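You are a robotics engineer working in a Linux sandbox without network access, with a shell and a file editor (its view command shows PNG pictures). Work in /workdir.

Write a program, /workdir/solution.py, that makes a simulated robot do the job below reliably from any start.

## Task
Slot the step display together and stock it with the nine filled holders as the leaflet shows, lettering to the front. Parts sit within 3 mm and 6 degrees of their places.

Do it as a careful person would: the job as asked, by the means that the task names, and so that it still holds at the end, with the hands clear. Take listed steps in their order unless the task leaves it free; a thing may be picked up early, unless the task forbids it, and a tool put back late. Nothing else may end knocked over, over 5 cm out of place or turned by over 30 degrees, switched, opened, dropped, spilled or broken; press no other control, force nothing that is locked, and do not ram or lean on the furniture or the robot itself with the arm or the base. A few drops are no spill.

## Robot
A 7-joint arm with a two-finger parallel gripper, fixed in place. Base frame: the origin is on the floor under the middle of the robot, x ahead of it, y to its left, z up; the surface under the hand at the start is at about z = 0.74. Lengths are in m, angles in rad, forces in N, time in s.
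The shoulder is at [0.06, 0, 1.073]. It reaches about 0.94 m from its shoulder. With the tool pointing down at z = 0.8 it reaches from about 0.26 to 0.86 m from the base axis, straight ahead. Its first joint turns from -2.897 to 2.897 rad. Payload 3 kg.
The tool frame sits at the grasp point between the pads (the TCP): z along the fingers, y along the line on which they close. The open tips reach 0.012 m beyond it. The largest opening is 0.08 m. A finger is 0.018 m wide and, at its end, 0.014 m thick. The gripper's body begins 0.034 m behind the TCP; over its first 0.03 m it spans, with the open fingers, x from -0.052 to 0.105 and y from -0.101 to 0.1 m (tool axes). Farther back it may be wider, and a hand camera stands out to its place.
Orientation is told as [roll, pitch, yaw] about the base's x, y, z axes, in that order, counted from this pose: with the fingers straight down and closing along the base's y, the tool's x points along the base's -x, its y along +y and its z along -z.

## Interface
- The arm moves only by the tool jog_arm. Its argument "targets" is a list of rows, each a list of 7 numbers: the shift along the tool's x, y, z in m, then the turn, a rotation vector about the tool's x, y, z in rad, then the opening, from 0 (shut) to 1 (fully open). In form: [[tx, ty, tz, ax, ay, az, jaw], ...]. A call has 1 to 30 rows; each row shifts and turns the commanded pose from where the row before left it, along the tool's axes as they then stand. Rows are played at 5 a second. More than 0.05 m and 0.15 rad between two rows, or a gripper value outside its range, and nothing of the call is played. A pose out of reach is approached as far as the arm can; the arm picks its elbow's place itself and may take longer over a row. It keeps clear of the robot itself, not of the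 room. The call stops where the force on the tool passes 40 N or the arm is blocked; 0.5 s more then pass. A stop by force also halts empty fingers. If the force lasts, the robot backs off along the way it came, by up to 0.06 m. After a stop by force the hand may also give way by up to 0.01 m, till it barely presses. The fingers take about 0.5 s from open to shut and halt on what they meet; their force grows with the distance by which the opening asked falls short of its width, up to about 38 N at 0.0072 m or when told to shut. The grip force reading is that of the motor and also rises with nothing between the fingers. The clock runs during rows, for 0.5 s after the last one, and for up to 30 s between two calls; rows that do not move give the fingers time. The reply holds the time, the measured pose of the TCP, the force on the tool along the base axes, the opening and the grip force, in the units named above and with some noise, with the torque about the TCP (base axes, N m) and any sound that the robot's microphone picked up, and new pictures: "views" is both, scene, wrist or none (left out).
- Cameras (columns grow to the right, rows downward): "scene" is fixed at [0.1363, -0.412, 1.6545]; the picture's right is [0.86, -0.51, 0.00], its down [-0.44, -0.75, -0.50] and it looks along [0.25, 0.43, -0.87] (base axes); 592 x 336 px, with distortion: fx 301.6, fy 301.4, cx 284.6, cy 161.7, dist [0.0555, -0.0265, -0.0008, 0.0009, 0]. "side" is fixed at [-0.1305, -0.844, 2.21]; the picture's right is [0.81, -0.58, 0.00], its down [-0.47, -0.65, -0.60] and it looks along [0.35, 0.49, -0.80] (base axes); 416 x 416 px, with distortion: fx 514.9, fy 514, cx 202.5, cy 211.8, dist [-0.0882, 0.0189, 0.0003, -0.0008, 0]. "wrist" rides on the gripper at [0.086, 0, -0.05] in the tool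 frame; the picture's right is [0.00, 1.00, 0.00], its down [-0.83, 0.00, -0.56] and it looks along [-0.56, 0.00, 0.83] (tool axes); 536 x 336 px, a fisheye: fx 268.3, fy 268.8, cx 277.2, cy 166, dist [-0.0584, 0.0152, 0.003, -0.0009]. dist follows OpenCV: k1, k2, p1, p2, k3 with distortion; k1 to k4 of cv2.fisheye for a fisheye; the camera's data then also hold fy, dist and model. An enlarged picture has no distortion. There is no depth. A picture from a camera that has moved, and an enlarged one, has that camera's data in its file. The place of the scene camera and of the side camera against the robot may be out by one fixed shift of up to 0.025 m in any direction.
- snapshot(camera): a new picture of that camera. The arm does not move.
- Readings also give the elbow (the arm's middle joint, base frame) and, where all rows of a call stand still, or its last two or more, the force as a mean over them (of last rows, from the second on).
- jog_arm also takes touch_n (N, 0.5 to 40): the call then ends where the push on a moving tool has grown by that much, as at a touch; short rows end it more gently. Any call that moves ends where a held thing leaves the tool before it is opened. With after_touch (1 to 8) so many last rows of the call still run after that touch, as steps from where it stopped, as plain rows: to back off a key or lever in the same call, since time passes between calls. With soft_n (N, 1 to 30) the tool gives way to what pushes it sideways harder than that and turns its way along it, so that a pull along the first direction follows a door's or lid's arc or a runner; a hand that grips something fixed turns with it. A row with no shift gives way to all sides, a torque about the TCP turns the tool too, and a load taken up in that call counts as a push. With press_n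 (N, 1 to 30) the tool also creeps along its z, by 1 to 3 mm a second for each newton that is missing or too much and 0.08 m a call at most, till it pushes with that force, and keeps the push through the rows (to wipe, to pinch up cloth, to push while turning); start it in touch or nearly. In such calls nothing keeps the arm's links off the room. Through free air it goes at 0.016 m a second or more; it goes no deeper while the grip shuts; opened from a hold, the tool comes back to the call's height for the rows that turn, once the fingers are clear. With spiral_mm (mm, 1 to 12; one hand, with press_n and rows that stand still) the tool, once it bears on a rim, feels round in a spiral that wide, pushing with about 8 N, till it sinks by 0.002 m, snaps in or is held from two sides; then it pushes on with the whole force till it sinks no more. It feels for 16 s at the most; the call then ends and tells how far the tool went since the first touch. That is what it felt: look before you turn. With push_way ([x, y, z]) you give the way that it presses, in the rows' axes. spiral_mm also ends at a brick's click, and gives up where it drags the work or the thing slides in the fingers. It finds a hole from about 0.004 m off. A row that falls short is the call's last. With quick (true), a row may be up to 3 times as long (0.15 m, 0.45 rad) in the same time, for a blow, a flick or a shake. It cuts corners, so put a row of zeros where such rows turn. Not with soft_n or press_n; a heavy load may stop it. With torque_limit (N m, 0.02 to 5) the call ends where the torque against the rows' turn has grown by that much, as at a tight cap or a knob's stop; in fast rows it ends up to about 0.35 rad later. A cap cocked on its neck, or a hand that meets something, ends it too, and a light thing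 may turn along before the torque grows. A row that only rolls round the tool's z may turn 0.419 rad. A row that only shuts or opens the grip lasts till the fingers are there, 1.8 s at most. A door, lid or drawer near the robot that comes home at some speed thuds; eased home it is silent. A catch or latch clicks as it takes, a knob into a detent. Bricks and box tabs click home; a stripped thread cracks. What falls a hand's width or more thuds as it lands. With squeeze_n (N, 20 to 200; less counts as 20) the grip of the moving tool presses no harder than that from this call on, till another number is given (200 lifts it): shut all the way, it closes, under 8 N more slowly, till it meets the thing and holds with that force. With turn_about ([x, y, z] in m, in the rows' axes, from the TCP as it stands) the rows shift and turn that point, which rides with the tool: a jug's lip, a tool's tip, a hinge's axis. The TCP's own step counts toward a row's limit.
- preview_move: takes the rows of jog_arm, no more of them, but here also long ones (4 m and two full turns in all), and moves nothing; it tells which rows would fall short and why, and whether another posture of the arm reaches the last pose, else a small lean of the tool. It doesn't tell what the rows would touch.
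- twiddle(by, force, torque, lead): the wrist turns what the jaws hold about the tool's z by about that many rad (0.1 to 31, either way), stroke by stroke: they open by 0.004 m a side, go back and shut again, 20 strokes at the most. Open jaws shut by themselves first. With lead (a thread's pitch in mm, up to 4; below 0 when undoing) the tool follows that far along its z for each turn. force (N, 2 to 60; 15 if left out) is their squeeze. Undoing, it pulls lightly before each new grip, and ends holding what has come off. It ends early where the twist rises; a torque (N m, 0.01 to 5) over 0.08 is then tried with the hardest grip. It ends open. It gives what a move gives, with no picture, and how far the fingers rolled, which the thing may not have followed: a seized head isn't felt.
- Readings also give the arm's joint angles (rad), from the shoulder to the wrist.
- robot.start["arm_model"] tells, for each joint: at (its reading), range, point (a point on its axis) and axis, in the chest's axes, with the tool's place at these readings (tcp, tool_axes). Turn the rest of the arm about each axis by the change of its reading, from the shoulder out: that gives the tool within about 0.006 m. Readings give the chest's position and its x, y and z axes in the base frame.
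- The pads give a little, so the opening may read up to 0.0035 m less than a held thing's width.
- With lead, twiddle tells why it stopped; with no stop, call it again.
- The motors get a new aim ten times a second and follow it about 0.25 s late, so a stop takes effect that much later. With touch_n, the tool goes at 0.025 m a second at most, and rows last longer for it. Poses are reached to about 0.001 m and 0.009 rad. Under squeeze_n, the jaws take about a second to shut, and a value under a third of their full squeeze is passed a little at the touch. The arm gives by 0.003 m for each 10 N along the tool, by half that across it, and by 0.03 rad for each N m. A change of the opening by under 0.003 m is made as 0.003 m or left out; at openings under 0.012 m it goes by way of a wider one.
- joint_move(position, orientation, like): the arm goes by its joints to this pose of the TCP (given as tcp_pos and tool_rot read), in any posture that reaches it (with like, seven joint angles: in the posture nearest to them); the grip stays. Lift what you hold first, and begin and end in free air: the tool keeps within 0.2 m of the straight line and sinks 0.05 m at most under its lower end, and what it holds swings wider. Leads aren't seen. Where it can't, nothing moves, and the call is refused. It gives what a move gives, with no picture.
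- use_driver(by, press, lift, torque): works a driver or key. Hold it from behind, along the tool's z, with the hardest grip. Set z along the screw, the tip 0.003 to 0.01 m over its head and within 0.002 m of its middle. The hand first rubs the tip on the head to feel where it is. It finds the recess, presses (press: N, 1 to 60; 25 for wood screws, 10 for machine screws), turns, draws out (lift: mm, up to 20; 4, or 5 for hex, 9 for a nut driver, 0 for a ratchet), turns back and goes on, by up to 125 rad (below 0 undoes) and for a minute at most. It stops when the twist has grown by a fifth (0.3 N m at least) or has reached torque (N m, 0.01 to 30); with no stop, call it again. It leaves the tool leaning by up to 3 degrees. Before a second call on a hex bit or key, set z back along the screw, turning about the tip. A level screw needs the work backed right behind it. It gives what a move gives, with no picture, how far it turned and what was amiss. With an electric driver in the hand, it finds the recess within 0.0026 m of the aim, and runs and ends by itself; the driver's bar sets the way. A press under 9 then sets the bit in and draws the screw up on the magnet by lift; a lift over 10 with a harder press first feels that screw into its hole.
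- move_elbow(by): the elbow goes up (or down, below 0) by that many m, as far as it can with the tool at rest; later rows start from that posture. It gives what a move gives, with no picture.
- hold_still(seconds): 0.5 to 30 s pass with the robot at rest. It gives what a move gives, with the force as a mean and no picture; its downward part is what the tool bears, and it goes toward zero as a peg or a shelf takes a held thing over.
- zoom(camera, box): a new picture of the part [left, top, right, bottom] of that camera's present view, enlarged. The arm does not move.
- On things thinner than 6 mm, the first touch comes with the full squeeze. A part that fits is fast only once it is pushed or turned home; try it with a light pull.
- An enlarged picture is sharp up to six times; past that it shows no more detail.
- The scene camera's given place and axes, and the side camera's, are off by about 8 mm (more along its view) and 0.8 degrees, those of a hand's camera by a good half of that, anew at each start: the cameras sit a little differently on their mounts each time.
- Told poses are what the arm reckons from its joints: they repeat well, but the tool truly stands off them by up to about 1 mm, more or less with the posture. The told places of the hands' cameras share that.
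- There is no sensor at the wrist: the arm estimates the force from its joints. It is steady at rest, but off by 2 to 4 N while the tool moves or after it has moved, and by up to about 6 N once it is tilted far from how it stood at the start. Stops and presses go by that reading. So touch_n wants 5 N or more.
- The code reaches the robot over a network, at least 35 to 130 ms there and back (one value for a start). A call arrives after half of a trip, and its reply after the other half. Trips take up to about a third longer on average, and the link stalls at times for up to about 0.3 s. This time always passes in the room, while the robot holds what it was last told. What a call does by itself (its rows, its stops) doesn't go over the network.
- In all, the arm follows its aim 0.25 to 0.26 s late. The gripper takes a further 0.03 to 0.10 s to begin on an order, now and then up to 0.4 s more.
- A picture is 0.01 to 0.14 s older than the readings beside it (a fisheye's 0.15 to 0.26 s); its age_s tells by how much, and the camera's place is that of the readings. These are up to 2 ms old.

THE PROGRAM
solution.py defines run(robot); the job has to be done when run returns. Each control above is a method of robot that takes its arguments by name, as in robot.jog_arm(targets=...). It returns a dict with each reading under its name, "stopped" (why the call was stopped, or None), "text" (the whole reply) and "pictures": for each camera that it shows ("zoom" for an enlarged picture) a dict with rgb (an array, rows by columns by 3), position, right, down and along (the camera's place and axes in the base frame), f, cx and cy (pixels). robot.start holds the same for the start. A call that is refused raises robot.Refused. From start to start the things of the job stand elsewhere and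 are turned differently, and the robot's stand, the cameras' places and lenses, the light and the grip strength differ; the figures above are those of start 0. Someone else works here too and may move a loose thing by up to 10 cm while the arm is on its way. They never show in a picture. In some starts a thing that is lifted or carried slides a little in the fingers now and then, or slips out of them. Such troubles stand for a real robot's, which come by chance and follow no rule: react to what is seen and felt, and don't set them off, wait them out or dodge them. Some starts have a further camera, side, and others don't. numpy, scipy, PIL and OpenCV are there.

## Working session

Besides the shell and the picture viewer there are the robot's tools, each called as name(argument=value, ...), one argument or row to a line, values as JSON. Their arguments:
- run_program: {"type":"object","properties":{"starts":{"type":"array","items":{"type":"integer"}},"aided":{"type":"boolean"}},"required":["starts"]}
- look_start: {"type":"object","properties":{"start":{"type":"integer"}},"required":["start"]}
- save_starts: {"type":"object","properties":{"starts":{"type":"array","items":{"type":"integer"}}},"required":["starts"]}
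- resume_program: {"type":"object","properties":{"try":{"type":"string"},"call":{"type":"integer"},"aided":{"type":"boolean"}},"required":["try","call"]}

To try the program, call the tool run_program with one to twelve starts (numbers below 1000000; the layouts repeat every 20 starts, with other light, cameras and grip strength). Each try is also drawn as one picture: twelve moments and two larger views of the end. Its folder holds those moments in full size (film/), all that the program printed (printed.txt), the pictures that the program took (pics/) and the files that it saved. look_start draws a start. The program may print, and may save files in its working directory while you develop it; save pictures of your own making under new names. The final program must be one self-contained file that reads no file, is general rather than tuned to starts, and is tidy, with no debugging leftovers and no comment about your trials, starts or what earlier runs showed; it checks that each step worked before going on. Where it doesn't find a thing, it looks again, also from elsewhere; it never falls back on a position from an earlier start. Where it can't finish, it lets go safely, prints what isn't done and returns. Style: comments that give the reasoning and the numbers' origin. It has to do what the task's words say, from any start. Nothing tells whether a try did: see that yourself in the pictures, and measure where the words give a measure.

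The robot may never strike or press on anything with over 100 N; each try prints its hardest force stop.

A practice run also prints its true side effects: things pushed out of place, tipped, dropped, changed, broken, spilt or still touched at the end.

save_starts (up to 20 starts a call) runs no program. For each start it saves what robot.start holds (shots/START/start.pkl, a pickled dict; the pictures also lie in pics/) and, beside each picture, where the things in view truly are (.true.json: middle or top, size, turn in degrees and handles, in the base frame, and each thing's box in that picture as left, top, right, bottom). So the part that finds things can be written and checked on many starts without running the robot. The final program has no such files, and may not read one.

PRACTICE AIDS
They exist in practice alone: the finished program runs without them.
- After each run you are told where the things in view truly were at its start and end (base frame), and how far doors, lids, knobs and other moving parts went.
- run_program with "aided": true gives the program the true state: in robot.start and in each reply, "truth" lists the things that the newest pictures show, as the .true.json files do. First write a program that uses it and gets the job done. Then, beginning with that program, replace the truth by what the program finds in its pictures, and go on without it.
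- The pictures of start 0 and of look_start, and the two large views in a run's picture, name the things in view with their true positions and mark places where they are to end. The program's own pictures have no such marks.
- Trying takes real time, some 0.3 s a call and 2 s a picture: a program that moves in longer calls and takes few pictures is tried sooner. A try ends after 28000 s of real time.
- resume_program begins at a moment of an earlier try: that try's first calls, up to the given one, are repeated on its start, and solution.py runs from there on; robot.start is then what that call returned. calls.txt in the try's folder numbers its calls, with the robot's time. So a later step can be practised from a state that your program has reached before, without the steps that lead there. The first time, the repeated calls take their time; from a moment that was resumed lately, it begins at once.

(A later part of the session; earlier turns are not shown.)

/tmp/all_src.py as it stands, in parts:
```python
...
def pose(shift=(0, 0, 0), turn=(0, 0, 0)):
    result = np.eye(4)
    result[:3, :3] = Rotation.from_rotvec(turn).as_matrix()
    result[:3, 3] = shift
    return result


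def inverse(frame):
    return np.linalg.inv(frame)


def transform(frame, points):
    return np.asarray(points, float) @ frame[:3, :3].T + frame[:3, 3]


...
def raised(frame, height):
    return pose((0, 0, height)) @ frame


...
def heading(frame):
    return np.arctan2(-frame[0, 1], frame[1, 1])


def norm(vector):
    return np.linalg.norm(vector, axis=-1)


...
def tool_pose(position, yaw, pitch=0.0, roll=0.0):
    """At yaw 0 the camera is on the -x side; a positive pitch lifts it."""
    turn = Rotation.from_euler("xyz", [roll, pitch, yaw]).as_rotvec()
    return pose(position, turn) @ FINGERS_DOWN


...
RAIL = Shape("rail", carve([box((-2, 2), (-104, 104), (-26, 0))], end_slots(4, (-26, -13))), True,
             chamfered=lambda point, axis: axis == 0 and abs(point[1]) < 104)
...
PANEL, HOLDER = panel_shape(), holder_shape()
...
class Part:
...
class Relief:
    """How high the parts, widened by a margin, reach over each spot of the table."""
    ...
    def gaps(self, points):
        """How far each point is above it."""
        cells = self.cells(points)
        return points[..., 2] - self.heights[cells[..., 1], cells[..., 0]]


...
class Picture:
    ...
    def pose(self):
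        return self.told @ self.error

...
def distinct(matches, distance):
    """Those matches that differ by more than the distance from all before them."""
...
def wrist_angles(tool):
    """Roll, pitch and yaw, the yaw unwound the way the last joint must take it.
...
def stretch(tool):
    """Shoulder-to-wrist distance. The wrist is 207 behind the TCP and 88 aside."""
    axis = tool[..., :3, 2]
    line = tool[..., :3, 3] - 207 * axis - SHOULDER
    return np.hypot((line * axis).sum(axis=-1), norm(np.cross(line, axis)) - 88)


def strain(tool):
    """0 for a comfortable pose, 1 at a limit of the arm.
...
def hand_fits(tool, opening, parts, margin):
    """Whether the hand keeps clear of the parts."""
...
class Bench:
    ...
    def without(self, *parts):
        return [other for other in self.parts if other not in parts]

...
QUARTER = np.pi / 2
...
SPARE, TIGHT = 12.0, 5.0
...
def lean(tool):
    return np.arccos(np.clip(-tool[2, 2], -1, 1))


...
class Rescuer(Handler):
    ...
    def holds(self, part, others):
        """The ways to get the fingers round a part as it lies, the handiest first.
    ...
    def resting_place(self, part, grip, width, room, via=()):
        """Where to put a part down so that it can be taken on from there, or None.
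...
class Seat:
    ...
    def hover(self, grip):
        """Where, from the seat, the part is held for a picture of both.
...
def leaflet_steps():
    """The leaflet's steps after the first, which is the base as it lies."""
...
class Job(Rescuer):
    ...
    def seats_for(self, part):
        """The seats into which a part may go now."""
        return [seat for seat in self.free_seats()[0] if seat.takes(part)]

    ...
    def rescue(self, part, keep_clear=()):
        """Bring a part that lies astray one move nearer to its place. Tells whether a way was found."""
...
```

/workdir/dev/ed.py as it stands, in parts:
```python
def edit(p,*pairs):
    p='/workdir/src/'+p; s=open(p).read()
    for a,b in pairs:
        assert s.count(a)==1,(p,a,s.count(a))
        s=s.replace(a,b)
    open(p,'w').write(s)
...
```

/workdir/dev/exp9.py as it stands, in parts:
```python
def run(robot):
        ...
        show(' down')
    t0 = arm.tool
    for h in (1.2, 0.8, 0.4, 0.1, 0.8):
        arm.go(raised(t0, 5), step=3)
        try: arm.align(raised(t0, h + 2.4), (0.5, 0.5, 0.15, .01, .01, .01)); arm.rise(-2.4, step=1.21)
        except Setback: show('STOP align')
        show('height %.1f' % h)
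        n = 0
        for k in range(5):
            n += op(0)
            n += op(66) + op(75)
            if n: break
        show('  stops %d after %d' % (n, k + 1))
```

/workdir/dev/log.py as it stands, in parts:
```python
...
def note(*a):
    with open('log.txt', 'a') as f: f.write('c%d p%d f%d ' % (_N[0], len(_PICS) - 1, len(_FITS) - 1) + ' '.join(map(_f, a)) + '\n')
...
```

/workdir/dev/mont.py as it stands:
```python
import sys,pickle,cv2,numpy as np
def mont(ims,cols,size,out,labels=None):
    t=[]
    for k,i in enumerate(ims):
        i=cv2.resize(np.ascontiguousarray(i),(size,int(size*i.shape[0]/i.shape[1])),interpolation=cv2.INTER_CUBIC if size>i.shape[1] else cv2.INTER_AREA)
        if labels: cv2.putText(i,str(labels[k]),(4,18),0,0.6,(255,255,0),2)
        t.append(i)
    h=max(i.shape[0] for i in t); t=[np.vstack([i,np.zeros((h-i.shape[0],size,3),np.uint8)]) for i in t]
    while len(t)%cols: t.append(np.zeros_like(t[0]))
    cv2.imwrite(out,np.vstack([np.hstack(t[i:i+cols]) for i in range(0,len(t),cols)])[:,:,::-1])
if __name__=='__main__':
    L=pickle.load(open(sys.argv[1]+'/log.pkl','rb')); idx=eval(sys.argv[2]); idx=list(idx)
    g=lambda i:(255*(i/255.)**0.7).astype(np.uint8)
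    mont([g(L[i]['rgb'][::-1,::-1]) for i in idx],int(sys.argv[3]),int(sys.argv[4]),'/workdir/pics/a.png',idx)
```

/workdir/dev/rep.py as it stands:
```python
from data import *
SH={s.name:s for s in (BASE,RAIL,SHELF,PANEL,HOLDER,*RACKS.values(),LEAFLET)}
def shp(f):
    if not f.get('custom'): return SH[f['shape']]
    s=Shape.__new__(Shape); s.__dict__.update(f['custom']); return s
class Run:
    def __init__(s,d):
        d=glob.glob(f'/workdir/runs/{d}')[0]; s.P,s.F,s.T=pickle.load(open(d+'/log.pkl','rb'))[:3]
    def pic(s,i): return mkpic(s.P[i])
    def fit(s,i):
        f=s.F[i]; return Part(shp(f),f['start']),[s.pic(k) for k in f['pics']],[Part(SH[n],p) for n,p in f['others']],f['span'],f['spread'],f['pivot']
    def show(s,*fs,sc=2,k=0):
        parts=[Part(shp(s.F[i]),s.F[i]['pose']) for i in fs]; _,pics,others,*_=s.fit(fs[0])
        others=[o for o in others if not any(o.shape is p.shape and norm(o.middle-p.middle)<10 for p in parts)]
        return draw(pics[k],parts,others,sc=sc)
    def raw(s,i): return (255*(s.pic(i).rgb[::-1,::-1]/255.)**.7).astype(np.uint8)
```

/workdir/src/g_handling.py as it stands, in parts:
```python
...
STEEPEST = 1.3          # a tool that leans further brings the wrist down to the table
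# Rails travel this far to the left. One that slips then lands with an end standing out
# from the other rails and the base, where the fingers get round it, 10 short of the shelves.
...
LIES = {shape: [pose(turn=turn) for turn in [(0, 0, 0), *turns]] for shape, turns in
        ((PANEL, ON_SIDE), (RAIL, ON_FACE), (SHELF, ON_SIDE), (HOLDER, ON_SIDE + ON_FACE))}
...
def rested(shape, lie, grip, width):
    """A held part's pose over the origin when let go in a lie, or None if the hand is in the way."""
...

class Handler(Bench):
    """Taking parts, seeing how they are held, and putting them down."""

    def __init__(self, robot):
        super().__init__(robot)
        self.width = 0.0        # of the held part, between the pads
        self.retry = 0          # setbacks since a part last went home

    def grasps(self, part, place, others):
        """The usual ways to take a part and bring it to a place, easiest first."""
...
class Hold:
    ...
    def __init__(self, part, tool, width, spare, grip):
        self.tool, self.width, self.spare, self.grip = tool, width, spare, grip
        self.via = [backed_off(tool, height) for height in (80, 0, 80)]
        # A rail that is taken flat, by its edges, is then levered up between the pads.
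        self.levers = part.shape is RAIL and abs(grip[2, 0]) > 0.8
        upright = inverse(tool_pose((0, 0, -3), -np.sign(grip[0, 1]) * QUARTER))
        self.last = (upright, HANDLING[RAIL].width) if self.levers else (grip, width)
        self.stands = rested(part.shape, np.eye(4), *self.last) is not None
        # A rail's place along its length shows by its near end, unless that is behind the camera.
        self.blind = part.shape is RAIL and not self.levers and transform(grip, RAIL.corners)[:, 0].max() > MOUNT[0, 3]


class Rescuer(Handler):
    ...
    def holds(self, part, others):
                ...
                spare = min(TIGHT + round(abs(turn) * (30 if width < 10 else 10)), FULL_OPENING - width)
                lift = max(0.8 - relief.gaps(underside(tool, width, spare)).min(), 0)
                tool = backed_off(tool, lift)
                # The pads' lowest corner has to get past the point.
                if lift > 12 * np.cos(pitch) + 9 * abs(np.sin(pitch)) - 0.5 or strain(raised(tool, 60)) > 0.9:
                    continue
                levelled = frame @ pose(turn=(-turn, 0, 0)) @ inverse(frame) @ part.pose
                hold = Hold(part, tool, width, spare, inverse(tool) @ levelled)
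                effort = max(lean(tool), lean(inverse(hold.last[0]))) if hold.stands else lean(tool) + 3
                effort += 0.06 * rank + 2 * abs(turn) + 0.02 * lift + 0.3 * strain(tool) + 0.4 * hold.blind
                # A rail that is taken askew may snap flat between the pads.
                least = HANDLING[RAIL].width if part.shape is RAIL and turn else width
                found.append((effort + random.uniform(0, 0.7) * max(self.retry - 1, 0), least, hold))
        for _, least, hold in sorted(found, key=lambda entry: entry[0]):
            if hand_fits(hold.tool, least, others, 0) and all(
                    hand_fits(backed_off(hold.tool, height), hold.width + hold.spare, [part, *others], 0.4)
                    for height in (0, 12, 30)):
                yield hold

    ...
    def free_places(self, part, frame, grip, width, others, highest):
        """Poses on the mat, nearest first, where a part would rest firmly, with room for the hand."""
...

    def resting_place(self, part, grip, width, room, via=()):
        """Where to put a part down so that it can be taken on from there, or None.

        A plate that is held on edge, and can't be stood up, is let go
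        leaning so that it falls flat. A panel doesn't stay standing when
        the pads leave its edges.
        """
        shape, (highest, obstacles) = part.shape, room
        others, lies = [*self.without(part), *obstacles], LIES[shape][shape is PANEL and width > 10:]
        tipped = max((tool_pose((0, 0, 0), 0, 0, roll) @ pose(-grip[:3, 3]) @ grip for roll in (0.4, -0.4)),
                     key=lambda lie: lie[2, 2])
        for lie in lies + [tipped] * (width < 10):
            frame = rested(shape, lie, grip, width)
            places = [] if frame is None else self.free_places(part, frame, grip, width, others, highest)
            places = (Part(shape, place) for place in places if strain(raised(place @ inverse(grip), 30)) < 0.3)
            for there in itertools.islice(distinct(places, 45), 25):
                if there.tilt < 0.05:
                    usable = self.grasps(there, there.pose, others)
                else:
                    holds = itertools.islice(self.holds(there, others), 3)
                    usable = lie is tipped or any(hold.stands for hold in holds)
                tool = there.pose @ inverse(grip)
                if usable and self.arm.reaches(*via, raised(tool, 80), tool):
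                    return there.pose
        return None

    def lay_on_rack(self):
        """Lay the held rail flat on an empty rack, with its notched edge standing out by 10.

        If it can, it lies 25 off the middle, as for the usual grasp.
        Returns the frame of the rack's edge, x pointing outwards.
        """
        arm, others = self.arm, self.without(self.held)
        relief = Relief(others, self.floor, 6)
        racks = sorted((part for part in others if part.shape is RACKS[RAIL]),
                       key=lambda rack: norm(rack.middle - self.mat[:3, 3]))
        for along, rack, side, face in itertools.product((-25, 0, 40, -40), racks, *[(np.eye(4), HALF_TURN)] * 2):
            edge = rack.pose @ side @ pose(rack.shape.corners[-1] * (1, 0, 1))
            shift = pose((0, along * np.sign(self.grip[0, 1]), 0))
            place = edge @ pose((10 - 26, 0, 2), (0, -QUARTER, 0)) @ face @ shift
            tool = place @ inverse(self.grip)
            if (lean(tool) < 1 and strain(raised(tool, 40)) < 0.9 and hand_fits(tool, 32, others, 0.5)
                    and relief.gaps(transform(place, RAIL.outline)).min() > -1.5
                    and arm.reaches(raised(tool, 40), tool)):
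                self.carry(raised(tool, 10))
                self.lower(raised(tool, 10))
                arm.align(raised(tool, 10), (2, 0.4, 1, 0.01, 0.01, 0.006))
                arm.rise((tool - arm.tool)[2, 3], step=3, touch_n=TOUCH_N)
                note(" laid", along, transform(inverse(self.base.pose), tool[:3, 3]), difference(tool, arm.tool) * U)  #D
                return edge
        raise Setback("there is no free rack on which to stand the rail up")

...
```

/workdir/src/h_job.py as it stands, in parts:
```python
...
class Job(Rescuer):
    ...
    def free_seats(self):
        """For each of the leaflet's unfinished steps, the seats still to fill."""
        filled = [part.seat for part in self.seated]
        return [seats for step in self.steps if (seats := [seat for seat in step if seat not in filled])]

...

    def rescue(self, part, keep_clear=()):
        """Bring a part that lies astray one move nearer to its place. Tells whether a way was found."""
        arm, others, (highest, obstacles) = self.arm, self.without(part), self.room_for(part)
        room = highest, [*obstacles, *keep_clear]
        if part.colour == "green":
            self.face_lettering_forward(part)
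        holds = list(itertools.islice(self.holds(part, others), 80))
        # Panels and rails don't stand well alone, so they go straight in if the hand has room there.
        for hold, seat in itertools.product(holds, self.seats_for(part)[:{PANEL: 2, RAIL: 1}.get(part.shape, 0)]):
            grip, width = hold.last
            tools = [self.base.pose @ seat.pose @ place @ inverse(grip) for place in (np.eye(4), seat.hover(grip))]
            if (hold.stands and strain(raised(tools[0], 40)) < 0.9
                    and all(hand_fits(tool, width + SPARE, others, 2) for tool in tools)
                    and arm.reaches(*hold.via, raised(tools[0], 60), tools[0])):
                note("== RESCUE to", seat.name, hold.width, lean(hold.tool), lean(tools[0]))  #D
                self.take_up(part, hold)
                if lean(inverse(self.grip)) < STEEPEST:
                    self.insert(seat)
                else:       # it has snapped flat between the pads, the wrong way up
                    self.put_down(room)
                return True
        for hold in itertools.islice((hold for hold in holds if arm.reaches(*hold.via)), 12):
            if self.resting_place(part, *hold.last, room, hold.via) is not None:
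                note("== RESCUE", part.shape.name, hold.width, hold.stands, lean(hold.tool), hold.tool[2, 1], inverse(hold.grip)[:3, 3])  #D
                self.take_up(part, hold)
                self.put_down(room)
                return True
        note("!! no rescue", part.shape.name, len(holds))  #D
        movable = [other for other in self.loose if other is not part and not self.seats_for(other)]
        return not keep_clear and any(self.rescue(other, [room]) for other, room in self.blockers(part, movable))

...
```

```bash
cd /workdir && cat dev/data.py | head -30; cat > dev/t9.py <<'E'
from rep import *
def job_at(R,k):
    j=Job.__new__(Job); j.steps=leaflet_steps(); j.retry=1; j.most=0; j.lost=[]; j.held=None; j.width=0
    seats={s.name:s for st in j.steps for s in st}
    j.parts=[]
    for n,p,c,s in R.P[k]['parts']:
        q=Part(SH[n],p); q.colour=c; q.seat=seats.get(s); j.parts.append(q)
    j.base=j.parts[0]; j.mat=R.P[k]['mat']
    class A:
        def reaches(s,*a): return True
    j.arm=A()
    return j
if __name__=='__main__':
  R=Run('036_start31516')
  for k in (38,49,364):
    j=job_at(R,k); part=[p for p in j.loose if p.shape is PANEL][0]; others=j.without(part)
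    print('pic',k,np.round(inverse(j.base.pose)@part.pose,2)[:3].tolist())
    seat=j.seats_for(part)[0]
    for h in list(j.holds(part,others))[:9]:
        grip,width=h.last
        tools=[j.base.pose@seat.pose@place@inverse(grip) for place in (np.eye(4),seat.hover(grip))]
        print(' w',h.width,'stands',h.stands,'lean %.2f %.2f'%(lean(h.tool),lean(tools[0])),'toolz',np.round(tools[0][:3,2],2),'strain %.2f stretch %.0f yaw %.2f'%(strain(raised(tools[0],40)),stretch(raised(tools[0],40)),wrist_angles(tools[0])[2]),
          [[o.shape.name for o in others if not hand_fits(t,width+SPARE,[o],2)] for t in tools])
  mont([R.raw(i) for i in (33,49,364,366)],4,400,'/workdir/dev/o.png')
E
dev/py t9.py
```

```text
import sys,glob,pickle,importlib.util,json
import numpy as np, cv2
np.set_printoptions(suppress=True,linewidth=200,precision=2)
sys.path.insert(0,'/workdir/dev')
from mont import mont
exec(compile(''.join(open(f).read() for f in sorted(glob.glob('/workdir/src/*.py'))),'/tmp/all_src.py','exec'))
open('/tmp/all_src.py','w').write(''.join(open(f).read() for f in sorted(glob.glob('/workdir/src/*.py'))))
def mkpic(d,err=None):
    p=Picture.__new__(Picture); p.__dict__.update(d)
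    if isinstance(p.rgb,bytes): p.rgb=cv2.imdecode(np.frombuffer(p.rgb,np.uint8),1)
    if err is not None: p.error=err
    return p
def load(i):
    K,L=pickle.load(open(f'/workdir/runs/008_start{i}/log.pkl','rb')); err=np.eye(4); D={}
    for t,d in L: D.setdefault(t,[]).append(mkpic(d,err))
    return K,D,err
S8=[0,1,3,6,8,10,13,16,17,19]
def note(*a): print(*[np.round(x,2) if isinstance(x,(list,tuple,np.ndarray,float,np.floating)) else x for x in a])
U=np.array([1,1,1,1e3,1e3,1e3])
def draw(p,parts,others=(),sc=2,flip=True):
    im=cv2.resize(p.rgb,None,fx=sc,fy=sc,interpolation=cv2.INTER_CUBIC);im=(255*(im/255.)**0.7).astype(np.uint8)
    for k,part in enumerate(parts):
        pts,n,s=visible_edges(p,part,[o for o in [*parts,*others] if o is not part])
        for u in (p.project(pts)+.5)*sc-.5: cv2.circle(im,tuple((u*16).astype(int).tolist()),12,[(255,0,0),(0,255,0),(0,0,255),(255,0,255)][k%4],-1,cv2.LINE_AA,4)
    return im[::-1,::-1] if flip else im
pic 38 [[0.52, -0.02, 0.85, 37.4], [-0.85, -0.05, 0.52, 142.05], [0.03, -1.0, -0.04, 2.52]]
 w 66 stands False lean 0.45 1.57 toolz [ 0.4   0.91 -0.  ] strain 0.00 stretch 500 yaw 2.73 [['base', 'rail', 'holder', 'holder', 'side panel', 'rail rack'], ['base', 'rail', 'holder', 'holder', 'side panel', 'rail rack']]
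 w 66 stands False lean 0.60 1.57 toolz [ 0.54  0.84 -0.  ] strain 0.00 stretch 483 yaw 2.58 [['base', 'rail', 'rail', 'holder', 'holder', 'side panel', 'rail rack', 'rail rack'], ['base', 'rail', 'rail', 'holder', 'side panel', 'rail rack', 'rail rack']]
 w 66 stands False lean 0.75 1.57 toolz [ 0.66  0.75 -0.  ] strain 0.00 stretch 472 yaw 2.43 [['base', 'rail', 'rail', 'rail', 'holder', 'holder', 'side panel', 'rail rack', 'rail rack', 'rail rack'], ['base', 'rail', 'rail', 'rail', 'side panel', 'rail rack', 'rail rack', 'rail rack']]
pic 49 [[0.0, 0.0, 1.0, -62.73], [-1.0, 0.04, 0.0, 173.58], [-0.04, -1.0, 0.0, 6.04]]
 w 56 stands True lean 0.45 1.12 toolz [ 0.    0.9  -0.44] strain 0.00 stretch 563 yaw -1.57 [['side panel'], ['side panel']]
 w 56 stands True lean 0.45 1.12 toolz [ 0.    0.9  -0.44] strain 0.00 stretch 564 yaw -1.57 [['side panel'], ['side panel']]
 w 56 stands True lean 0.45 1.12 toolz [ 0.    0.9  -0.44] strain 0.00 stretch 562 yaw 1.57 [['side panel'], []]
 w 56 stands True lean 0.45 1.12 toolz [ 0.    0.9  -0.44] strain 0.00 stretch 562 yaw -1.57 [['side panel'], []]
 w 56 stands True lean 0.45 1.12 toolz [ 0.    0.9  -0.44] strain 0.00 stretch 562 yaw 1.57 [['side panel'], []]
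 w 56 stands True lean 0.45 1.12 toolz [ 0.    0.9  -0.44] strain 0.00 stretch 562 yaw -1.57 [['side panel'], []]
 w 56 stands True lean 0.30 1.27 toolz [ 0.    0.95 -0.3 ] strain 0.00 stretch 568 yaw -1.57 [['holder', 'holder', 'side panel'], ['holder', 'side panel']]
 w 56 stands True lean 0.30 1.27 toolz [ 0.    0.95 -0.3 ] strain 0.00 stretch 568 yaw -1.57 [['holder', 'side panel'], ['holder', 'side panel']]
 w 56 stands True lean 0.30 1.27 toolz [ 0.    0.95 -0.3 ] strain 0.00 stretch 566 yaw -1.57 [['holder', 'holder', 'side panel'], ['holder', 'side panel']]
pic 364 [[0.01, -0.0, 1.0, -180.28], [-1.0, -0.0, 0.01, 226.53], [0.0, -1.0, -0.0, 8.22]]
 w 56 stands True lean 0.75 0.82 toolz [ 0.    0.73 -0.68] strain 0.00 stretch 559 yaw 1.57 [[], []]
 w 56 stands True lean 0.60 0.97 toolz [ 0.    0.83 -0.56] strain 0.00 stretch 561 yaw 1.57 [['side panel'], []]
 w 56 stands True lean 0.75 0.82 toolz [ 0.    0.73 -0.68] strain 0.00 stretch 558 yaw 1.57 [[], []]
 w 56 stands True lean 0.60 0.97 toolz [ 0.    0.83 -0.56] strain 0.00 stretch 559 yaw 1.57 [[], []]
 w 56 stands True lean 0.30 1.27 toolz [ 0.    0.96 -0.29] strain 0.00 stretch 569 yaw -1.57 [['holder', 'side panel'], ['holder', 'side panel']]
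 w 56 stands True lean 0.45 1.12 toolz [ 0.    0.9  -0.43] strain 0.00 stretch 562 yaw 1.57 [['side panel'], []]
 w 56 stands True lean 0.30 1.27 toolz [ 0.    0.96 -0.29] strain 0.00 stretch 566 yaw -1.57 [['holder', 'holder', 'side panel'], ['holder', 'side panel']]
 w 56 stands False lean 0.00 1.57 toolz [0. 1. 0.] strain 0.00 stretch 584 yaw 1.57 [['base', 'leaflet', 'holder', 'side panel'], ['holder', 'side panel']]
 w 56 stands False lean 0.00 1.57 toolz [0. 1. 0.] strain 0.00 stretch 584 yaw -1.57 [['base', 'leaflet', 'holder', 'side panel'], ['base', 'holder', 'side panel']]
```

View /workdir/dev/o.png

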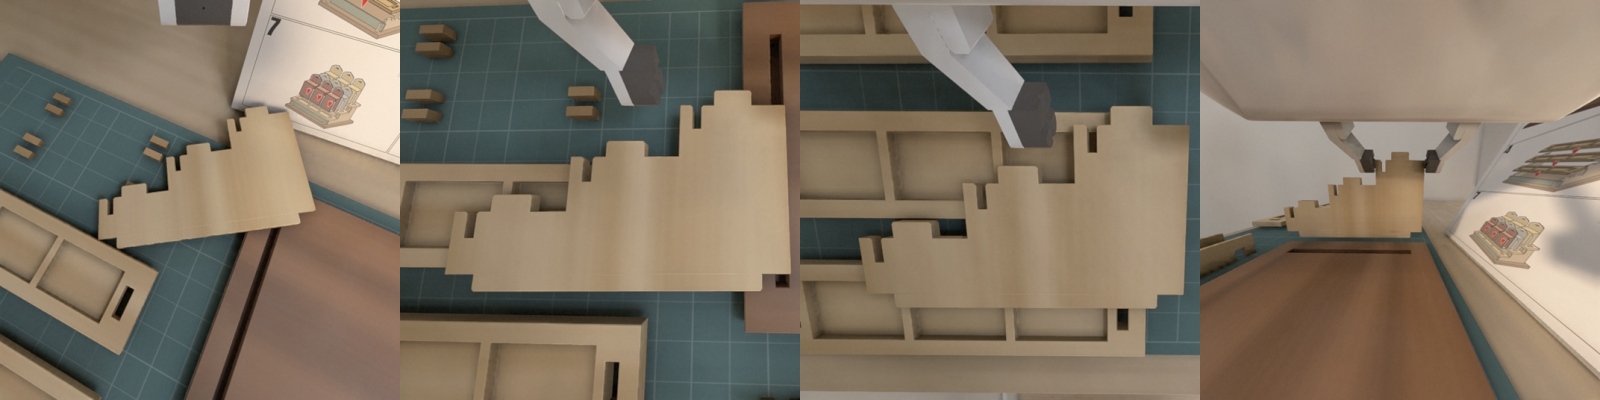

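```bash
cd /workdir && cp -r src src_v7 && grep -n -A22 "^class Part" src/*.py | cut -d- -f3- | head -30; grep -n -A12 "^def distinct" src/*.py | cut -d- -f3-; nproc
cat > dev/t10.py <<'E'
import time,sys
from t9 import *
from multiprocessing import Pool
import t9,data
data.note=lambda *a:None
class Stop(Exception): pass
RUNS={n:Run('036_start'+n) for n in ('31000','41001','41406','41711')}
RUNS['31516']=Run('036_start31516')
def state(R,seated):
    for k,P in enumerate(R.P):
        ps=P['parts']
        if sum(p[0]=='holder' for p in ps)==9 and sum(p[3] is not None for p in ps)==seated and any(p[0]=='battens' for p in ps): return job_at(R,k)
def trial(seed):
    rg=np.random.default_rng(seed); name=list(RUNS)[seed%5]; seated=int(seed//5%3>0); j=state(RUNS[name],seated)
    panels=sorted([p for p in j.loose if p.shape is PANEL],key=lambda p:-norm(p.middle-j.base.middle)); part=panels[0]
    others=j.without(part)
    for _ in range(200):
        spot=transform(j.base.pose,(rg.uniform(-40,90),rg.uniform(-60 if not seated else 20,280),0))
        p=pose(spot,(0,0,heading(j.base.pose)+rg.normal(0,.5)))@pose(turn=(rg.choice([-1,1])*QUARTER,0,0))@pose(-PANEL.middle)
        p=raised(p,-Relief(others,j.floor).gaps(transform(p,PANEL.outline)).min())
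        if p[2,3]<j.floor+22: break
    part.pose=p; moves=[]; t=time.process_time(); S={}
    def take_up(part,hold): S['h']=hold; j.grip,j.width=hold.last
    def insert(seat): raise Stop
    def put_down(room):
        place=j.resting_place(part,j.grip,j.width,room); moves.append(round(norm(transform(place,PANEL.corners)-part.corners).mean())); part.pose=place
    j.take_up,j.insert,j.put_down=take_up,insert,put_down; j.blockers=lambda *a:[]
    res='loop'
    try:
        for _ in range(4):
            if not j.rescue(part): res='none%d'%len(list(j.holds(part,others))); break
    except Stop: res='in'
    return res,len(moves),round(time.process_time()-t),seed,seated,int(p[2,1]),moves
if __name__=='__main__':
    import collections
    with Pool(6) as P: out=P.map(trial,range(int(sys.argv[1])),1)
    print(collections.Counter((o[0][:4],o[1]) for o in out)); print('cpu',np.percentile([o[2] for o in out],[50,90,100]))
    print([o for o in out if o[0]!='in'][:20])
E
time OMP_NUM_THREADS=1 OPENBLAS_NUM_THREADS=1 timeout 550 dev/py t10.py 90
```

```text
src/b_shapes.py:181:class Part:
    def __init__(self, shape, where, support=0.0):
        self.shape, self.pose, self.support = shape, where, support
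        self.colour = None
        self.seat = None    # its place in the base's frame, once it sits there

    @property
    def corners(self):
        return transform(self.pose, self.shape.corners)

    @property
    def middle(self):
        return self.corners.mean(axis=0)

    @property
    def tilt(self):
        return np.arccos(np.clip(self.pose[2, 2], -1, 1))


class Relief:
    """How high the parts, widened by a margin, reach over each spot of the table."""

    CELL, HALF = 2.0, 600
src/d_vision.py:207:def distinct(matches, distance):
    """Those matches that differ by more than the distance from all before them."""
    earlier = []
    for match in matches:
        corners = match.corners
        if all(norm(corners - other).max() > distance for other in earlier):
            earlier.append(corners)
            yield match


def overlapping(first, second, margin=-1.0):
    """Whether two parts' footprints come within the margin of each other."""
    (middle, sides, angle), other = (cv2.minAreaRect(part.corners[:, :2].astype(np.float32))
2
Counter({('in', 1): 40, ('in', 0): 37, ('loop', 4): 7, ('none', 0): 5, ('none', 1): 1})
cpu [11.  18.1 46. ]
[('loop', 4, 44, 6, 1, 1, [33, 0, 0, 0]), ('none42', 0, 4, 11, 1, 0, []), ('loop', 4, 46, 22, 1, 0, [109, 0, 0, 0]), ('loop', 4, 42, 24, 1, 0, [58, 0, 0, 0]), ('loop', 4, 45, 27, 1, -1, [85, 9, 0, 0]), ('none39', 0, 4, 36, 1, 0, []), ('none22', 0, 3, 41, 1, 1, []), ('none42', 1, 16, 56, 1, 1, [107]), ('loop', 4, 46, 64, 0, 1, [69, 9, 0, 0]), ('none26', 0, 3, 66, 1, 1, []), ('none0', 0, 0, 78, 0, 0, []), ('loop', 4, 46, 81, 1, -1, [50, 0, 0, 0]), ('loop', 4, 43, 84, 1, -1, [78, 18, 0, 0])]
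real	8m8.619s
user	14m22.560s
sys	1m33.452s
```

```bash
cd /workdir && python3 - <<'E'
import sys; sys.path.insert(0,'dev')
from ed import edit
edit('g_handling.py',
("""    def resting_place(self, part, grip, width, room, via=()):
""","""    def leads_on(self, part, others):
        \"\"\"Whether a part that lies like this can be stood up next.\"\"\"
        return any(hold.stands for hold in itertools.islice(self.holds(part, others), 3))

    def resting_place(self, part, grip, width, room, via=()):
"""),
("""                    holds = itertools.islice(self.holds(there, others), 3)
                    usable = lie is tipped or any(hold.stands for hold in holds)
""","""                    # Laying it back where it lay would gain nothing.
                    usable = lie is tipped or (norm(there.corners - part.corners).max() > 25
                                               and self.leads_on(there, others))
"""))
edit('h_job.py',
("""    def rescue(self, part, keep_clear=()):
""","""    def ways_in(self, holds, seats, others):
        \"\"\"The pairs of hold and seat that leave the hand room and reach to put a part straight in.\"\"\"
        for hold, seat in itertools.product(holds, seats):
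            grip, width = hold.last
            tools = [self.base.pose @ seat.pose @ place @ inverse(grip) for place in (np.eye(4), seat.hover(grip))]
            if (hold.stands and strain(raised(tools[0], 40)) < 0.9
                    and all(hand_fits(tool, width + SPARE, others, 2) for tool in tools)
                    and self.arm.reaches(*hold.via, raised(tools[0], 60), tools[0])):
                yield hold, seat

    def leads_on(self, part, others):
        \"\"\"A lying panel can be stood up only in its slot.\"\"\"
        if part.shape is PANEL:
            return any(self.ways_in(self.holds(part, others), self.free_seats()[0], others))
        return super().leads_on(part, others)

    def rescue(self, part, keep_clear=()):
"""),
("""        for hold, seat in itertools.product(holds, self.seats_for(part)[:{PANEL: 2, RAIL: 1}.get(part.shape, 0)]):
            grip, width = hold.last
            tools = [self.base.pose @ seat.pose @ place @ inverse(grip) for place in (np.eye(4), seat.hover(grip))]
            if (hold.stands and strain(raised(tools[0], 40)) < 0.9
                    and all(hand_fits(tool, width + SPARE, others, 2) for tool in tools)
                    and arm.reaches(*hold.via, raised(tools[0], 60), tools[0])):
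                note("== RESCUE to", seat.name, hold.width, lean(hold.tool), lean(tools[0]))  #D
                self.take_up(part, hold)
                if lean(inverse(self.grip)) < STEEPEST:
                    self.insert(seat)
                else:       # it has snapped flat between the pads, the wrong way up
                    self.put_down(room)
                return True
""","""        for hold, seat in self.ways_in(holds, self.seats_for(part)[:{PANEL: 2, RAIL: 1}.get(part.shape, 0)], others):
            note("== RESCUE to", seat.name, hold.width, lean(hold.tool), lean(inverse(hold.last[0])))  #D
            self.take_up(part, hold)
            if lean(inverse(self.grip)) < STEEPEST:
                self.insert(seat)
            else:       # it has snapped flat between the pads, the wrong way up
                self.put_down(room)
            return True
"""))
E
sed -i 's/Pool(6) as P: out=P.map(trial,range(int(sys.argv\[1\])),1)/Pool(2) as P: out=P.map(trial,eval(sys.argv[1]),1)/; s/if o\[0\]!=.in.\]\[:20\]/if o[0]!="in" or len(out)<20]/' dev/t10.py
time OMP_NUM_THREADS=1 OPENBLAS_NUM_THREADS=1 timeout 560 dev/py t10.py "[6,22,24,27,64,81,84,11,56]"
```

```text
real	9m20.013s
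user	0m0.003s
sys	0m0.003s
```

```bash
cd /workdir; pgrep -af "t10.py" | head; grep -n "def leads_on\|def ways_in" src/*.py
cat > dev/t11.py <<'E'
from t10 import *
import data
log=[]
orig=Job.leads_on
def lo(self,part,others):
    t=time.process_time(); r=orig(self,part,others)
    rel=inverse(self.base.pose)@part.pose
    hs=list(self.holds(part,others))
    print('place',np.round(transform(rel,PANEL.middle)),'top dir',np.round(rel[:2,2],1),r,'holds',len(hs),'least lean in %.2f'%min([lean(inverse(h.grip)) for h in hs],default=9),'%.1fs'%(time.process_time()-t),flush=True)
    log.append(r)
    if len(log)>=27: sys.exit()
    return r
Job.leads_on=lo
print(trial(int(sys.argv[1])))
E
OMP_NUM_THREADS=1 OPENBLAS_NUM_THREADS=1 timeout 150 dev/py t11.py 6
```

```text
src/g_handling.py:299:    def leads_on(self, part, others):
src/h_job.py:214:    def ways_in(self, holds, seats, others):
src/h_job.py:224:    def leads_on(self, part, others):
place [ 54. 101.   3.] top dir [-1.  0.] False holds 28 least lean in 0.82 4.0s
place [-18. 174.   9.] top dir [-0.9 -0.5] False holds 47 least lean in 0.82 5.8s
place [-18. 174.   9.] top dir [-1.  0.] False holds 39 least lean in 0.82 5.6s
place [-18. 174.   9.] top dir [-0.9  0.5] False holds 33 least lean in 0.82 3.5s
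place [-18. 219.   9.] top dir [-0.9 -0.5] False holds 44 least lean in 0.82 5.3s
place [-18. 219.   9.] top dir [-1.  0.] False holds 28 least lean in 0.82 3.3s
place [-63. 192.   9.] top dir [-0.9 -0.5] False holds 40 least lean in 0.97 5.1s
place [18. 83.  3.] top dir [-0.9  0.5] False holds 28 least lean in 0.82 3.8s
place [-63. 201.   9.] top dir [-1.  0.] False holds 49 least lean in 0.67 3.5s
place [-27. 174.   9.] top dir [-0.5  0.9] False holds 41 least lean in 0.82 3.2s
place [-18. 219.   9.] top dir [-0.9  0.5] False holds 41 least lean in 0.82 2.7s
place [-18. 174.   9.] top dir [-0. -1.] False holds 42 least lean in 0.82 3.9s
place [-63. 201.   9.] top dir [-0.9  0.5] False holds 39 least lean in 0.82 2.7s
place [ 9. 38.  3.] top dir [-0.9  0.5] False holds 25 least lean in 0.82 3.7s
place [-27. 219.   9.] top dir [-0.5  0.9] False holds 46 least lean in 0.82 4.0s
place [-18. 219.   9.] top dir [-0. -1.] False holds 41 least lean in 0.67 4.5s
place [-63. 237.   9.] top dir [-0.9 -0.5] False holds 47 least lean in 0.82 3.7s
place [-63. 183.   9.] top dir [-0. -1.] False holds 47 least lean in 0.82 5.4s
place [-54. 246.   9.] top dir [-1.  0.] False holds 36 least lean in 0.82 2.7s
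place [-27. 174.   9.] top dir [0. 1.] False holds 40 least lean in 0.82 4.1s
place [-72. 219.   9.] top dir [-0.5  0.9] False holds 47 least lean in 0.82 4.3s
place [-0. 93.  3.] top dir [-0.5  0.9] False holds 38 least lean in 0.82 5.2s
place [-54. 255.   9.] top dir [-0.9  0.5] False holds 45 least lean in 0.82 3.3s
place [-72. 183.   9.] top dir [0. 1.] False holds 39 least lean in 0.82 3.9s
place [-54. 174.   9.] top dir [ 0.5 -0.9] False holds 45 least lean in 0.82 4.8s
place [ 54. 101.   3.] top dir [-1.  0.] False holds 28 least lean in 0.82 3.5s
place [-18. 174.   9.] top dir [-0.9 -0.5] False holds 47 least lean in 0.82 4.6s
```

```bash
cd /workdir && cat > dev/t11.py <<'E'
from t10 import *
# which grips on an upright panel fit the left / right slot, in each layout
for name in RUNS:
  for seated in (1,0):
    j=state(RUNS[name],seated)
    part=sorted([p for p in j.loose if p.shape is PANEL],key=lambda p:-norm(p.middle-j.base.middle))[0]; others=j.without(part)
    for seat in j.free_seats()[0]:
      for face in (1,-1):
        row=''
        for L in (0.37,0.52,0.67,0.82,0.97,1.12,1.27):
            cell=''
            for side in (1,-1):
                tool=tool_pose((56,face*10,84),side*QUARTER,0); 
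                tool=pose(tool[:3,3],(-face*L,0,0))@pose(-tool[:3,3])@tool
                grip=inverse(tool)
                tools=[j.base.pose@seat.pose@place@inverse(grip) for place in (np.eye(4),seat.hover(grip))]
                cell+='s' if strain(raised(tools[0],40))>=.9 else ('.' if all(hand_fits(t,68,others,2) for t in tools) else 'c')
            row+=' '+cell
        print(name,np.round(j.base.pose[:2,3]),seated,seat.name[:5],'hand on %s'%('left ' if tool[1,2]<0 else 'right'),row)
E
OMP_NUM_THREADS=1 OPENBLAS_NUM_THREADS=1 timeout 200 dev/py t11.py
```

```text
31000 [543.  35.] 1 left  hand on left   .. .. .. .. .. .. ..
31000 [543.  35.] 1 left  hand on right  .. .. .. .. .. cc cc
31000 [543.  35.] 0 right hand on left   .. .. .. .. .. .. cc
31000 [543.  35.] 0 right hand on right  c. cc cc cc cc cc cc
31000 [543.  35.] 0 left  hand on left   .c .c .c cc cc cc cc
31000 [543.  35.] 0 left  hand on right  .. .. .. .. .. .. cc
41001 [395. 585.] 1 left  hand on left   .. ss ss ss ss ss ss
41001 [395. 585.] 1 left  hand on right  .. .. .. .. .. cc cc
41001 [395. 585.] 0 right hand on left   .. .. .. .. .. .. cc
41001 [395. 585.] 0 right hand on right  c. c. c. c. cc cc cc
41001 [395. 585.] 0 left  hand on left   .c ss ss ss ss ss ss
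41001 [395. 585.] 0 left  hand on right  .. .. .. .. .. .. cc
41406 [326. 443.] 1 left  hand on left   .. .. .. .s .s .s .s
41406 [326. 443.] 1 left  hand on right  .. .. .. .. .. cc cc
41406 [326. 443.] 0 right hand on left   .. .. .. .. .. .. cc
41406 [326. 443.] 0 right hand on right  cc cc cc cc cc cc cc
41406 [326. 443.] 0 left  hand on left   .c .c .c cs cs cs cs
41406 [326. 443.] 0 left  hand on right  .. .. .. .. .. .. cc
41711 [503. 479.] 1 left  hand on left   .. .. .. .. .. .. ..
41711 [503. 479.] 1 left  hand on right  .. .. .. .. .. cc cc
41711 [503. 479.] 0 right hand on left   .. .. .. .. .. .. cc
41711 [503. 479.] 0 right hand on right  cc cc cc cc cc cc cc
41711 [503. 479.] 0 left  hand on left   .c .c .c cc cc cc cc
41711 [503. 479.] 0 left  hand on right  .. .. .. .. .. .. cc
31516 [645. 134.] 1 left  hand on left   .. .. .. .. .. .s .s
31516 [645. 134.] 1 left  hand on right  .. .. .. .. .. cc cc
31516 [645. 134.] 0 right hand on left   .. .. .. .. .. .. cc
31516 [645. 134.] 0 right hand on right  cc cc cc cc cc cc cc
31516 [645. 134.] 0 left  hand on left   .c .c .c cc cc cs cs
31516 [645. 134.] 0 left  hand on right  .. .. .. .. .. .. cc
```

```bash
cd /workdir && cp src_v7/*.py src/ && python3 - <<'E'
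import sys; sys.path.insert(0,'dev')
from ed import edit
edit('g_handling.py',
("""# Rails travel this far""","""HANDY = 0.9             # a tool that leans further over one slot meets the panel in the other
# Rails travel this far"""),
("""        self.stands = rested(part.shape, np.eye(4), *self.last) is not None
""","""        self.stands = rested(part.shape, np.eye(4), *self.last) is not None
        self.handy = self.stands and (part.shape is not PANEL or lean(inverse(grip)) < HANDY)
"""),
("""        leaning so that it falls flat. A panel doesn't stay standing when
        the pads leave its edges.
        \"\"\"
        shape, (highest, obstacles) = part.shape, room
        others, lies = [*self.without(part), *obstacles], LIES[shape][shape is PANEL and width > 10:]
        tipped = max((tool_pose((0, 0, 0), 0, 0, roll) @ pose(-grip[:3, 3]) @ grip for roll in (0.4, -0.4)),
                     key=lambda lie: lie[2, 2])
        for lie in lies + [tipped] * (width < 10):
""","""        leaning so that it falls flat. A panel doesn't stay standing when
        the pads leave its edges. If even a handy hold doesn't bring it to
        its slot, it is leant towards the hand, to lie on its other face.
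        \"\"\"
        shape, (highest, obstacles) = part.shape, room
        others = [*self.without(part), *obstacles]
        if shape is PANEL and width > 10:
            tipped = pose(turn=(0.25 * np.sign(grip[2, 1]), 0, 0))
            lies = [tipped, *LIES[shape][1:]] if lean(inverse(grip)) < HANDY else LIES[shape][1:]
        else:
            tipped = max((tool_pose((0, 0, 0), 0, 0, roll) @ pose(-grip[:3, 3]) @ grip for roll in (0.4, -0.4)),
                         key=lambda lie: lie[2, 2])
            lies = LIES[shape] + [tipped] * (width < 10)
        for lie in lies:
"""),
("""                    holds = itertools.islice(self.holds(there, others), 3)
                    usable = lie is tipped or any(hold.stands for hold in holds)
""","""                    # Laying it back where it lay would gain nothing.
                    moved = norm(there.corners - part.corners).max() > 25
                    holds = itertools.islice(self.holds(there, others), 3)
                    usable = lie is tipped or moved and any(hold.handy for hold in holds)
"""))
s=open('dev/t10.py').read()
s=s.replace("; part.pose=place\n","""; part.pose=place
        if .1<part.tilt<.5:
            moves[-1]='flip'; a=np.sign(place[2,1]); q=place@pose((0,0,-8),(a*(QUARTER-.25),0,0))@pose((0,0,8))
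            part.pose=raised(q,-Relief(others,j.floor).gaps(transform(q,PANEL.outline)).min()); moves.append((np.round(transform(inverse(j.base.pose),part.middle)).tolist()))
""").replace("range(4):","range(5):").replace("    return res,len(moves)","    print(seed,res,moves,round(time.process_time()-t),flush=True)\n    return res,len(moves)")
s=s[:s.index("    print([o for o in out")]
open('dev/t10.py','w').write(s)
E
cat dev/exp3.py dev/plan.py
time OMP_NUM_THREADS=1 OPENBLAS_NUM_THREADS=1 timeout 400 dev/py t10.py "[6,22,24,27,64,81,84,11,56,36,41,66]"
```

```text
# forced drops: the fingers open at a random point of a carry
_PLAN = dict(panel=1, rail=2, shelf=0, holder=0); _STOP = 5; _FLAT = 0.6
_carry = Bench.carry; _RNG = []; _DONE = {}
def _drop_carry(self, goal):
    import sys
    if not _RNG: _RNG.append(np.random.default_rng(int(self.robot.start['pictures']['wrist']['rgb'].sum()) + _SEED))
    rng = _RNG[0]; kind = self.held.shape.name.split()[-1]
    left = KIT[self.held.shape] - sum(p.shape is self.held.shape for p in self.seated)
    todo = _PLAN[kind] - len(_DONE.setdefault(kind, set()))
    if sys._getframe(1).f_code.co_name != 'insert' or len(self.seated) in _DONE[kind] or rng.random() >= todo / left:
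        return _carry(self, goal)
    _DONE[kind].add(len(self.seated)); arm = self.arm
    def go(*way, **k):
        del arm.go
        n = max(int(rng.random() ** 1.4 * len(way)), 1); way = list(way[:n + 2])
        if kind == 'rail' and rng.random() < _FLAT: way += [way[-1] @ pose(turn=(rng.choice([-.3, .3]), 0, 0))] * 4
        way = arm.way(way, 20); rows = arm.rows(way)
        for r in rows[-2:]: r[-1] = (arm.gap + 7) / 80
        for i in range(len(rows) % 30 - 30, len(rows), 30):
            if i + 30 > 0: arm.reply = self.robot.jog_arm(targets=rows[max(i, 0):i + 30])
        arm.settled = False; note('== DROP', kind, n, transform(inverse(self.base.pose) @ arm.tool @ self.grip, self.held.shape.middle))
        arm.set_opening(0)
        raise Setback('forced')
    arm.go = go
    _carry(self, goal)
Bench.carry = _drop_carry
_search = Bench.search
def _search2(self, last, hints, spot, turn):
    if _N[0] > _CALLS: raise _Enough()
    shape = last.shape; part = _search(self, last, hints, spot, turn)
    if _TRUTH:
        names = {SHELF: ('shelf',), PANEL: ('panel',), RAIL: ('rail', 'board'), HOLDER: ('holder',)}[shape]
        ts = [t for t in _TRUTH[-1][1] if any(n in t['name'] for n in names) and not any(p.shape is shape and norm(p.middle - 1000 * np.array(t['centre'])) < 6 for p in self.parts)]
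        note(' TRUE', [(t['name'][:14], 1000 * np.array(t['centre']) - part.middle, t['tilt']) for t in ts])
    return part
Bench.search = _search2
_fs = Job.free_seats
class _Enough(Exception): pass
_adv = Job.advance
def _advance(self, seats):
    if len(self.seated) >= _STOP or _N[0] > _CALLS or self.retry > 4: raise _Enough()
    return _adv(self, seats)
Job.advance = _advance
def _run(robot):
    global print
    import builtins; print = lambda *a: None; job = Job(robot)
    try: job.work()
    except _Enough: pass
    finally: print = builtins.print
    print('seated', len(job.seated)); note('END seated', len(job.seated))
_SEED = 3; _PLAN = dict(panel=0, rail=3, shelf=0, holder=0); _STOP = 5; _CALLS = 850; _FLAT = 0.5
22 in [113] 16
24 in [69] 14
6 in [33, 102, 45, 'flip', [-39.0, 181.0, 9.0]] 44
27 in [101] 15
64 in [132] 20
81 in [120] 20
11 none42 [] 5
84 in [122] 18
36 none39 [] 4
41 none22 [] 3
56 in [107, 'flip', [-82.0, 216.0, 9.0]] 19
66 in ['flip', [-39.0, 199.0, 9.0]] 7
Counter({('in', 1): 6, ('none', 0): 3, ('in', 5): 1, ('in', 3): 1, ('in', 2): 1})
cpu [15.5 20.  44. ]
real	1m41.615s
user	2m53.388s
sys	0m14.068s
```

```bash
cd /workdir && python3 - <<'E'
import sys; sys.path.insert(0,'dev')
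from ed import edit
edit('g_handling.py',
("""if hold.stands else lean(tool) + 3
                effort += 0.06 * rank + 2 * abs(turn) + 0.02 * lift + 0.3 * strain(tool) + 0.4 * hold.blind
""","""if hold.stands else lean(tool) + 2.5
                effort += (0.06 * rank + 2 * abs(turn) + 0.02 * lift + 0.3 * strain(tool)
                           + 0.4 * hold.blind + 0.5 * (not hold.handy))
"""))
E
cat > dev/t11.py <<'E'
from t10 import *
orig=Job.resting_place; ofp=Job.free_places; n=[0]
def fp(self,part,frame,grip,width,others,highest):
    r=ofp(self,part,frame,grip,width,others,highest)
    if n[0]<5: print('    lie',np.round(frame[2,:3],2),'places',len(r),'easy',sum(strain(raised(p@inverse(grip),30))<.3 for p in r))
    return r
def rp(self,part,grip,width,room,via=()):
    n[0]+=1
    if n[0]==1: print(np.round(inverse(self.base.pose)@part.pose,2)[:3].tolist())
    if n[0]<5: print('  hold',width,'lean pick %.2f up %.2f'%(lean(part.pose@inverse(grip)),lean(inverse(grip))),np.round(inverse(grip)[:3,3]),[rested(PANEL,l,grip,width) is not None for l in LIES[PANEL]])
    return orig(self,part,grip,width,room,via)
Job.resting_place=rp; Job.free_places=fp
for s in (11,36,41): n[0]=0; trial(s)
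E
OMP_NUM_THREADS=1 OPENBLAS_NUM_THREADS=1 timeout 200 dev/py t11.py
```

```text
[[0.82, -0.0, 0.57, -48.15], [0.57, 0.0, -0.82, 185.2], [0.0, 1.0, 0.0, 8.59]]
  hold 56 lean pick 0.30 up 1.27 [56.  0. 74.] [True, False, False]
  hold 56 lean pick 0.30 up 1.27 [56. -0. 84.] [True, False, False]
  hold 56 lean pick 0.45 up 1.12 [56.  6. 84.] [True, False, False]
  hold 56 lean pick 0.45 up 1.12 [56. 13. 74.] [True, False, False]
11 none42 [] 5
[[0.99, 0.0, -0.13, -10.84], [-0.13, 0.0, -0.99, 166.42], [0.0, 1.0, 0.0, 8.59]]
  hold 56 lean pick 0.60 up 0.97 [56.  7. 74.] [True, False, False]
  hold 56 lean pick 0.60 up 0.97 [56.  7. 84.] [True, False, False]
  hold 56 lean pick 0.45 up 1.12 [56.  7. 84.] [True, False, False]
  hold 56 lean pick 0.45 up 1.12 [56. 13. 74.] [True, False, False]
36 none39 [] 5
[[0.79, 0.0, -0.61, 64.61], [-0.61, 0.0, -0.79, 142.44], [0.0, 1.0, 0.0, 8.45]]
  hold 56 lean pick 0.45 up 1.12 [56. 13. 74.] [True, False, False]
  hold 56 lean pick 0.30 up 1.27 [56.  6. 74.] [True, False, False]
  hold 56 lean pick 0.45 up 1.12 [56. 13. 84.] [True, False, False]
  hold 56 lean pick 0.30 up 1.27 [56.  6. 84.] [True, False, False]
41 none22 [] 3
```

```bash
cd /workdir && python3 - <<'E'
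import sys; sys.path.insert(0,'dev')
from ed import edit
s=open('src/g_handling.py').read()
a=s.index('    def resting_place('); b=s.index('    def lay_on_rack(')
s=s[:a]+'''    def resting_place(self, part, grip, width, room, via=()):
        """Where to put a part down so that it can be taken on from there, or None."""
        shape, (highest, obstacles) = part.shape, room
        others = [*self.without(part), *obstacles]
        for frame, topples in ways_down(shape, grip, width):
            places = (Part(shape, place) for place in self.free_places(part, frame, grip, width, others, highest)
                      if strain(raised(place @ inverse(grip), 30)) < 0.3)
            for there in itertools.islice(distinct(places, 45), 25):
                if there.tilt < 0.05:
                    usable = self.grasps(there, there.pose, others)
                else:
                    # Laying it back where it lay would gain nothing.
                    moved = norm(there.corners - part.corners).max() > 25
                    holds = itertools.islice(self.holds(there, others), 3)
                    usable = topples or moved and any(hold.handy for hold in holds)
                tool = there.pose @ inverse(grip)
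                if usable and self.arm.reaches(*via, raised(tool, 80), tool):
                    return there.pose
        return None

'''+s[b:]
s=s.replace('''class Handler(Bench):
''','''def ways_down(shape, grip, width):
    """The poses in which a held part can be let go, best first, each with whether it then topples.

    A plate that is held on edge, and can't be stood up, is let go leaning so
    that it falls flat. A panel doesn't stay standing when the pads leave its
    edges. Leant towards the hand, it comes to lie on its other face, which
    is what is needed if even a handy hold doesn't bring it to its slot.
    """
    if shape is PANEL and width > 10:
        tipped, flat = pose(turn=(0.25 * np.sign(grip[2, 1]), 0, 0)), LIES[shape][1:]
        lies = [tipped, *flat] if lean(inverse(grip)) < HANDY else [*flat, tipped]
    else:
        tipped = max((tool_pose((0, 0, 0), 0, 0, roll) @ pose(-grip[:3, 3]) @ grip for roll in (0.4, -0.4)),
                     key=lambda lie: lie[2, 2])
        lies = LIES[shape] + [tipped] * (width < 10)
    return [(frame, lie is tipped) for lie in lies if (frame := rested(shape, lie, grip, width)) is not None]


class Handler(Bench):
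''')
open('src/g_handling.py','w').write(s)
edit('h_job.py',
("""        for hold in itertools.islice((hold for hold in holds if arm.reaches(*hold.via)), 12):
""","""        usable = (hold for hold in holds if ways_down(part.shape, *hold.last) and arm.reaches(*hold.via))
        for hold in itertools.islice(usable, 12):
"""))
E
time OMP_NUM_THREADS=1 OPENBLAS_NUM_THREADS=1 timeout 500 dev/py t10.py "[6,11,36,41,56,66]+[s for s in range(91,200,5) if s//5%3]"
```

```text
11 in [61, 'flip', [-82.0, 216.0, 9.0]] 20
36 in [50, 'flip', [-82.0, 216.0, 9.0]] 21
41 none22 [] 3
6 in [33, 102, 45, 'flip', [-39.0, 181.0, 9.0]] 44
66 in ['flip', [-39.0, 199.0, 9.0]] 8
56 in [107, 'flip', [-82.0, 216.0, 9.0]] 21
96 in [138] 20
111 in [] 3
101 in [74, 'flip', [-114.0, 292.0, 9.0]] 17
116 in [47, 'flip', [-51.0, 265.0, 9.0]] 16
131 in [67, 'flip', [-82.0, 216.0, 9.0]] 18
126 in [32, 45, 'flip', [-109.0, 234.0, 9.0]] 29
141 in [74, 'flip', [-51.0, 292.0, 9.0]] 16
146 in [133, 'flip', [-39.0, 181.0, 9.0]] 25
156 in [140] 15
161 in [46] 13
171 in [47] 14
176 in [113] 16
186 in [83, 'flip', [-82.0, 216.0, 9.0]] 19
191 in [91] 15
Counter({('in', 3): 9, ('in', 1): 6, ('in', 5): 1, ('none', 0): 1, ('in', 2): 1, ('in', 0): 1, ('in', 4): 1})
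cpu [17.  25.4 44. ]
real	3m5.930s
user	5m25.056s
sys	0m28.815s
```

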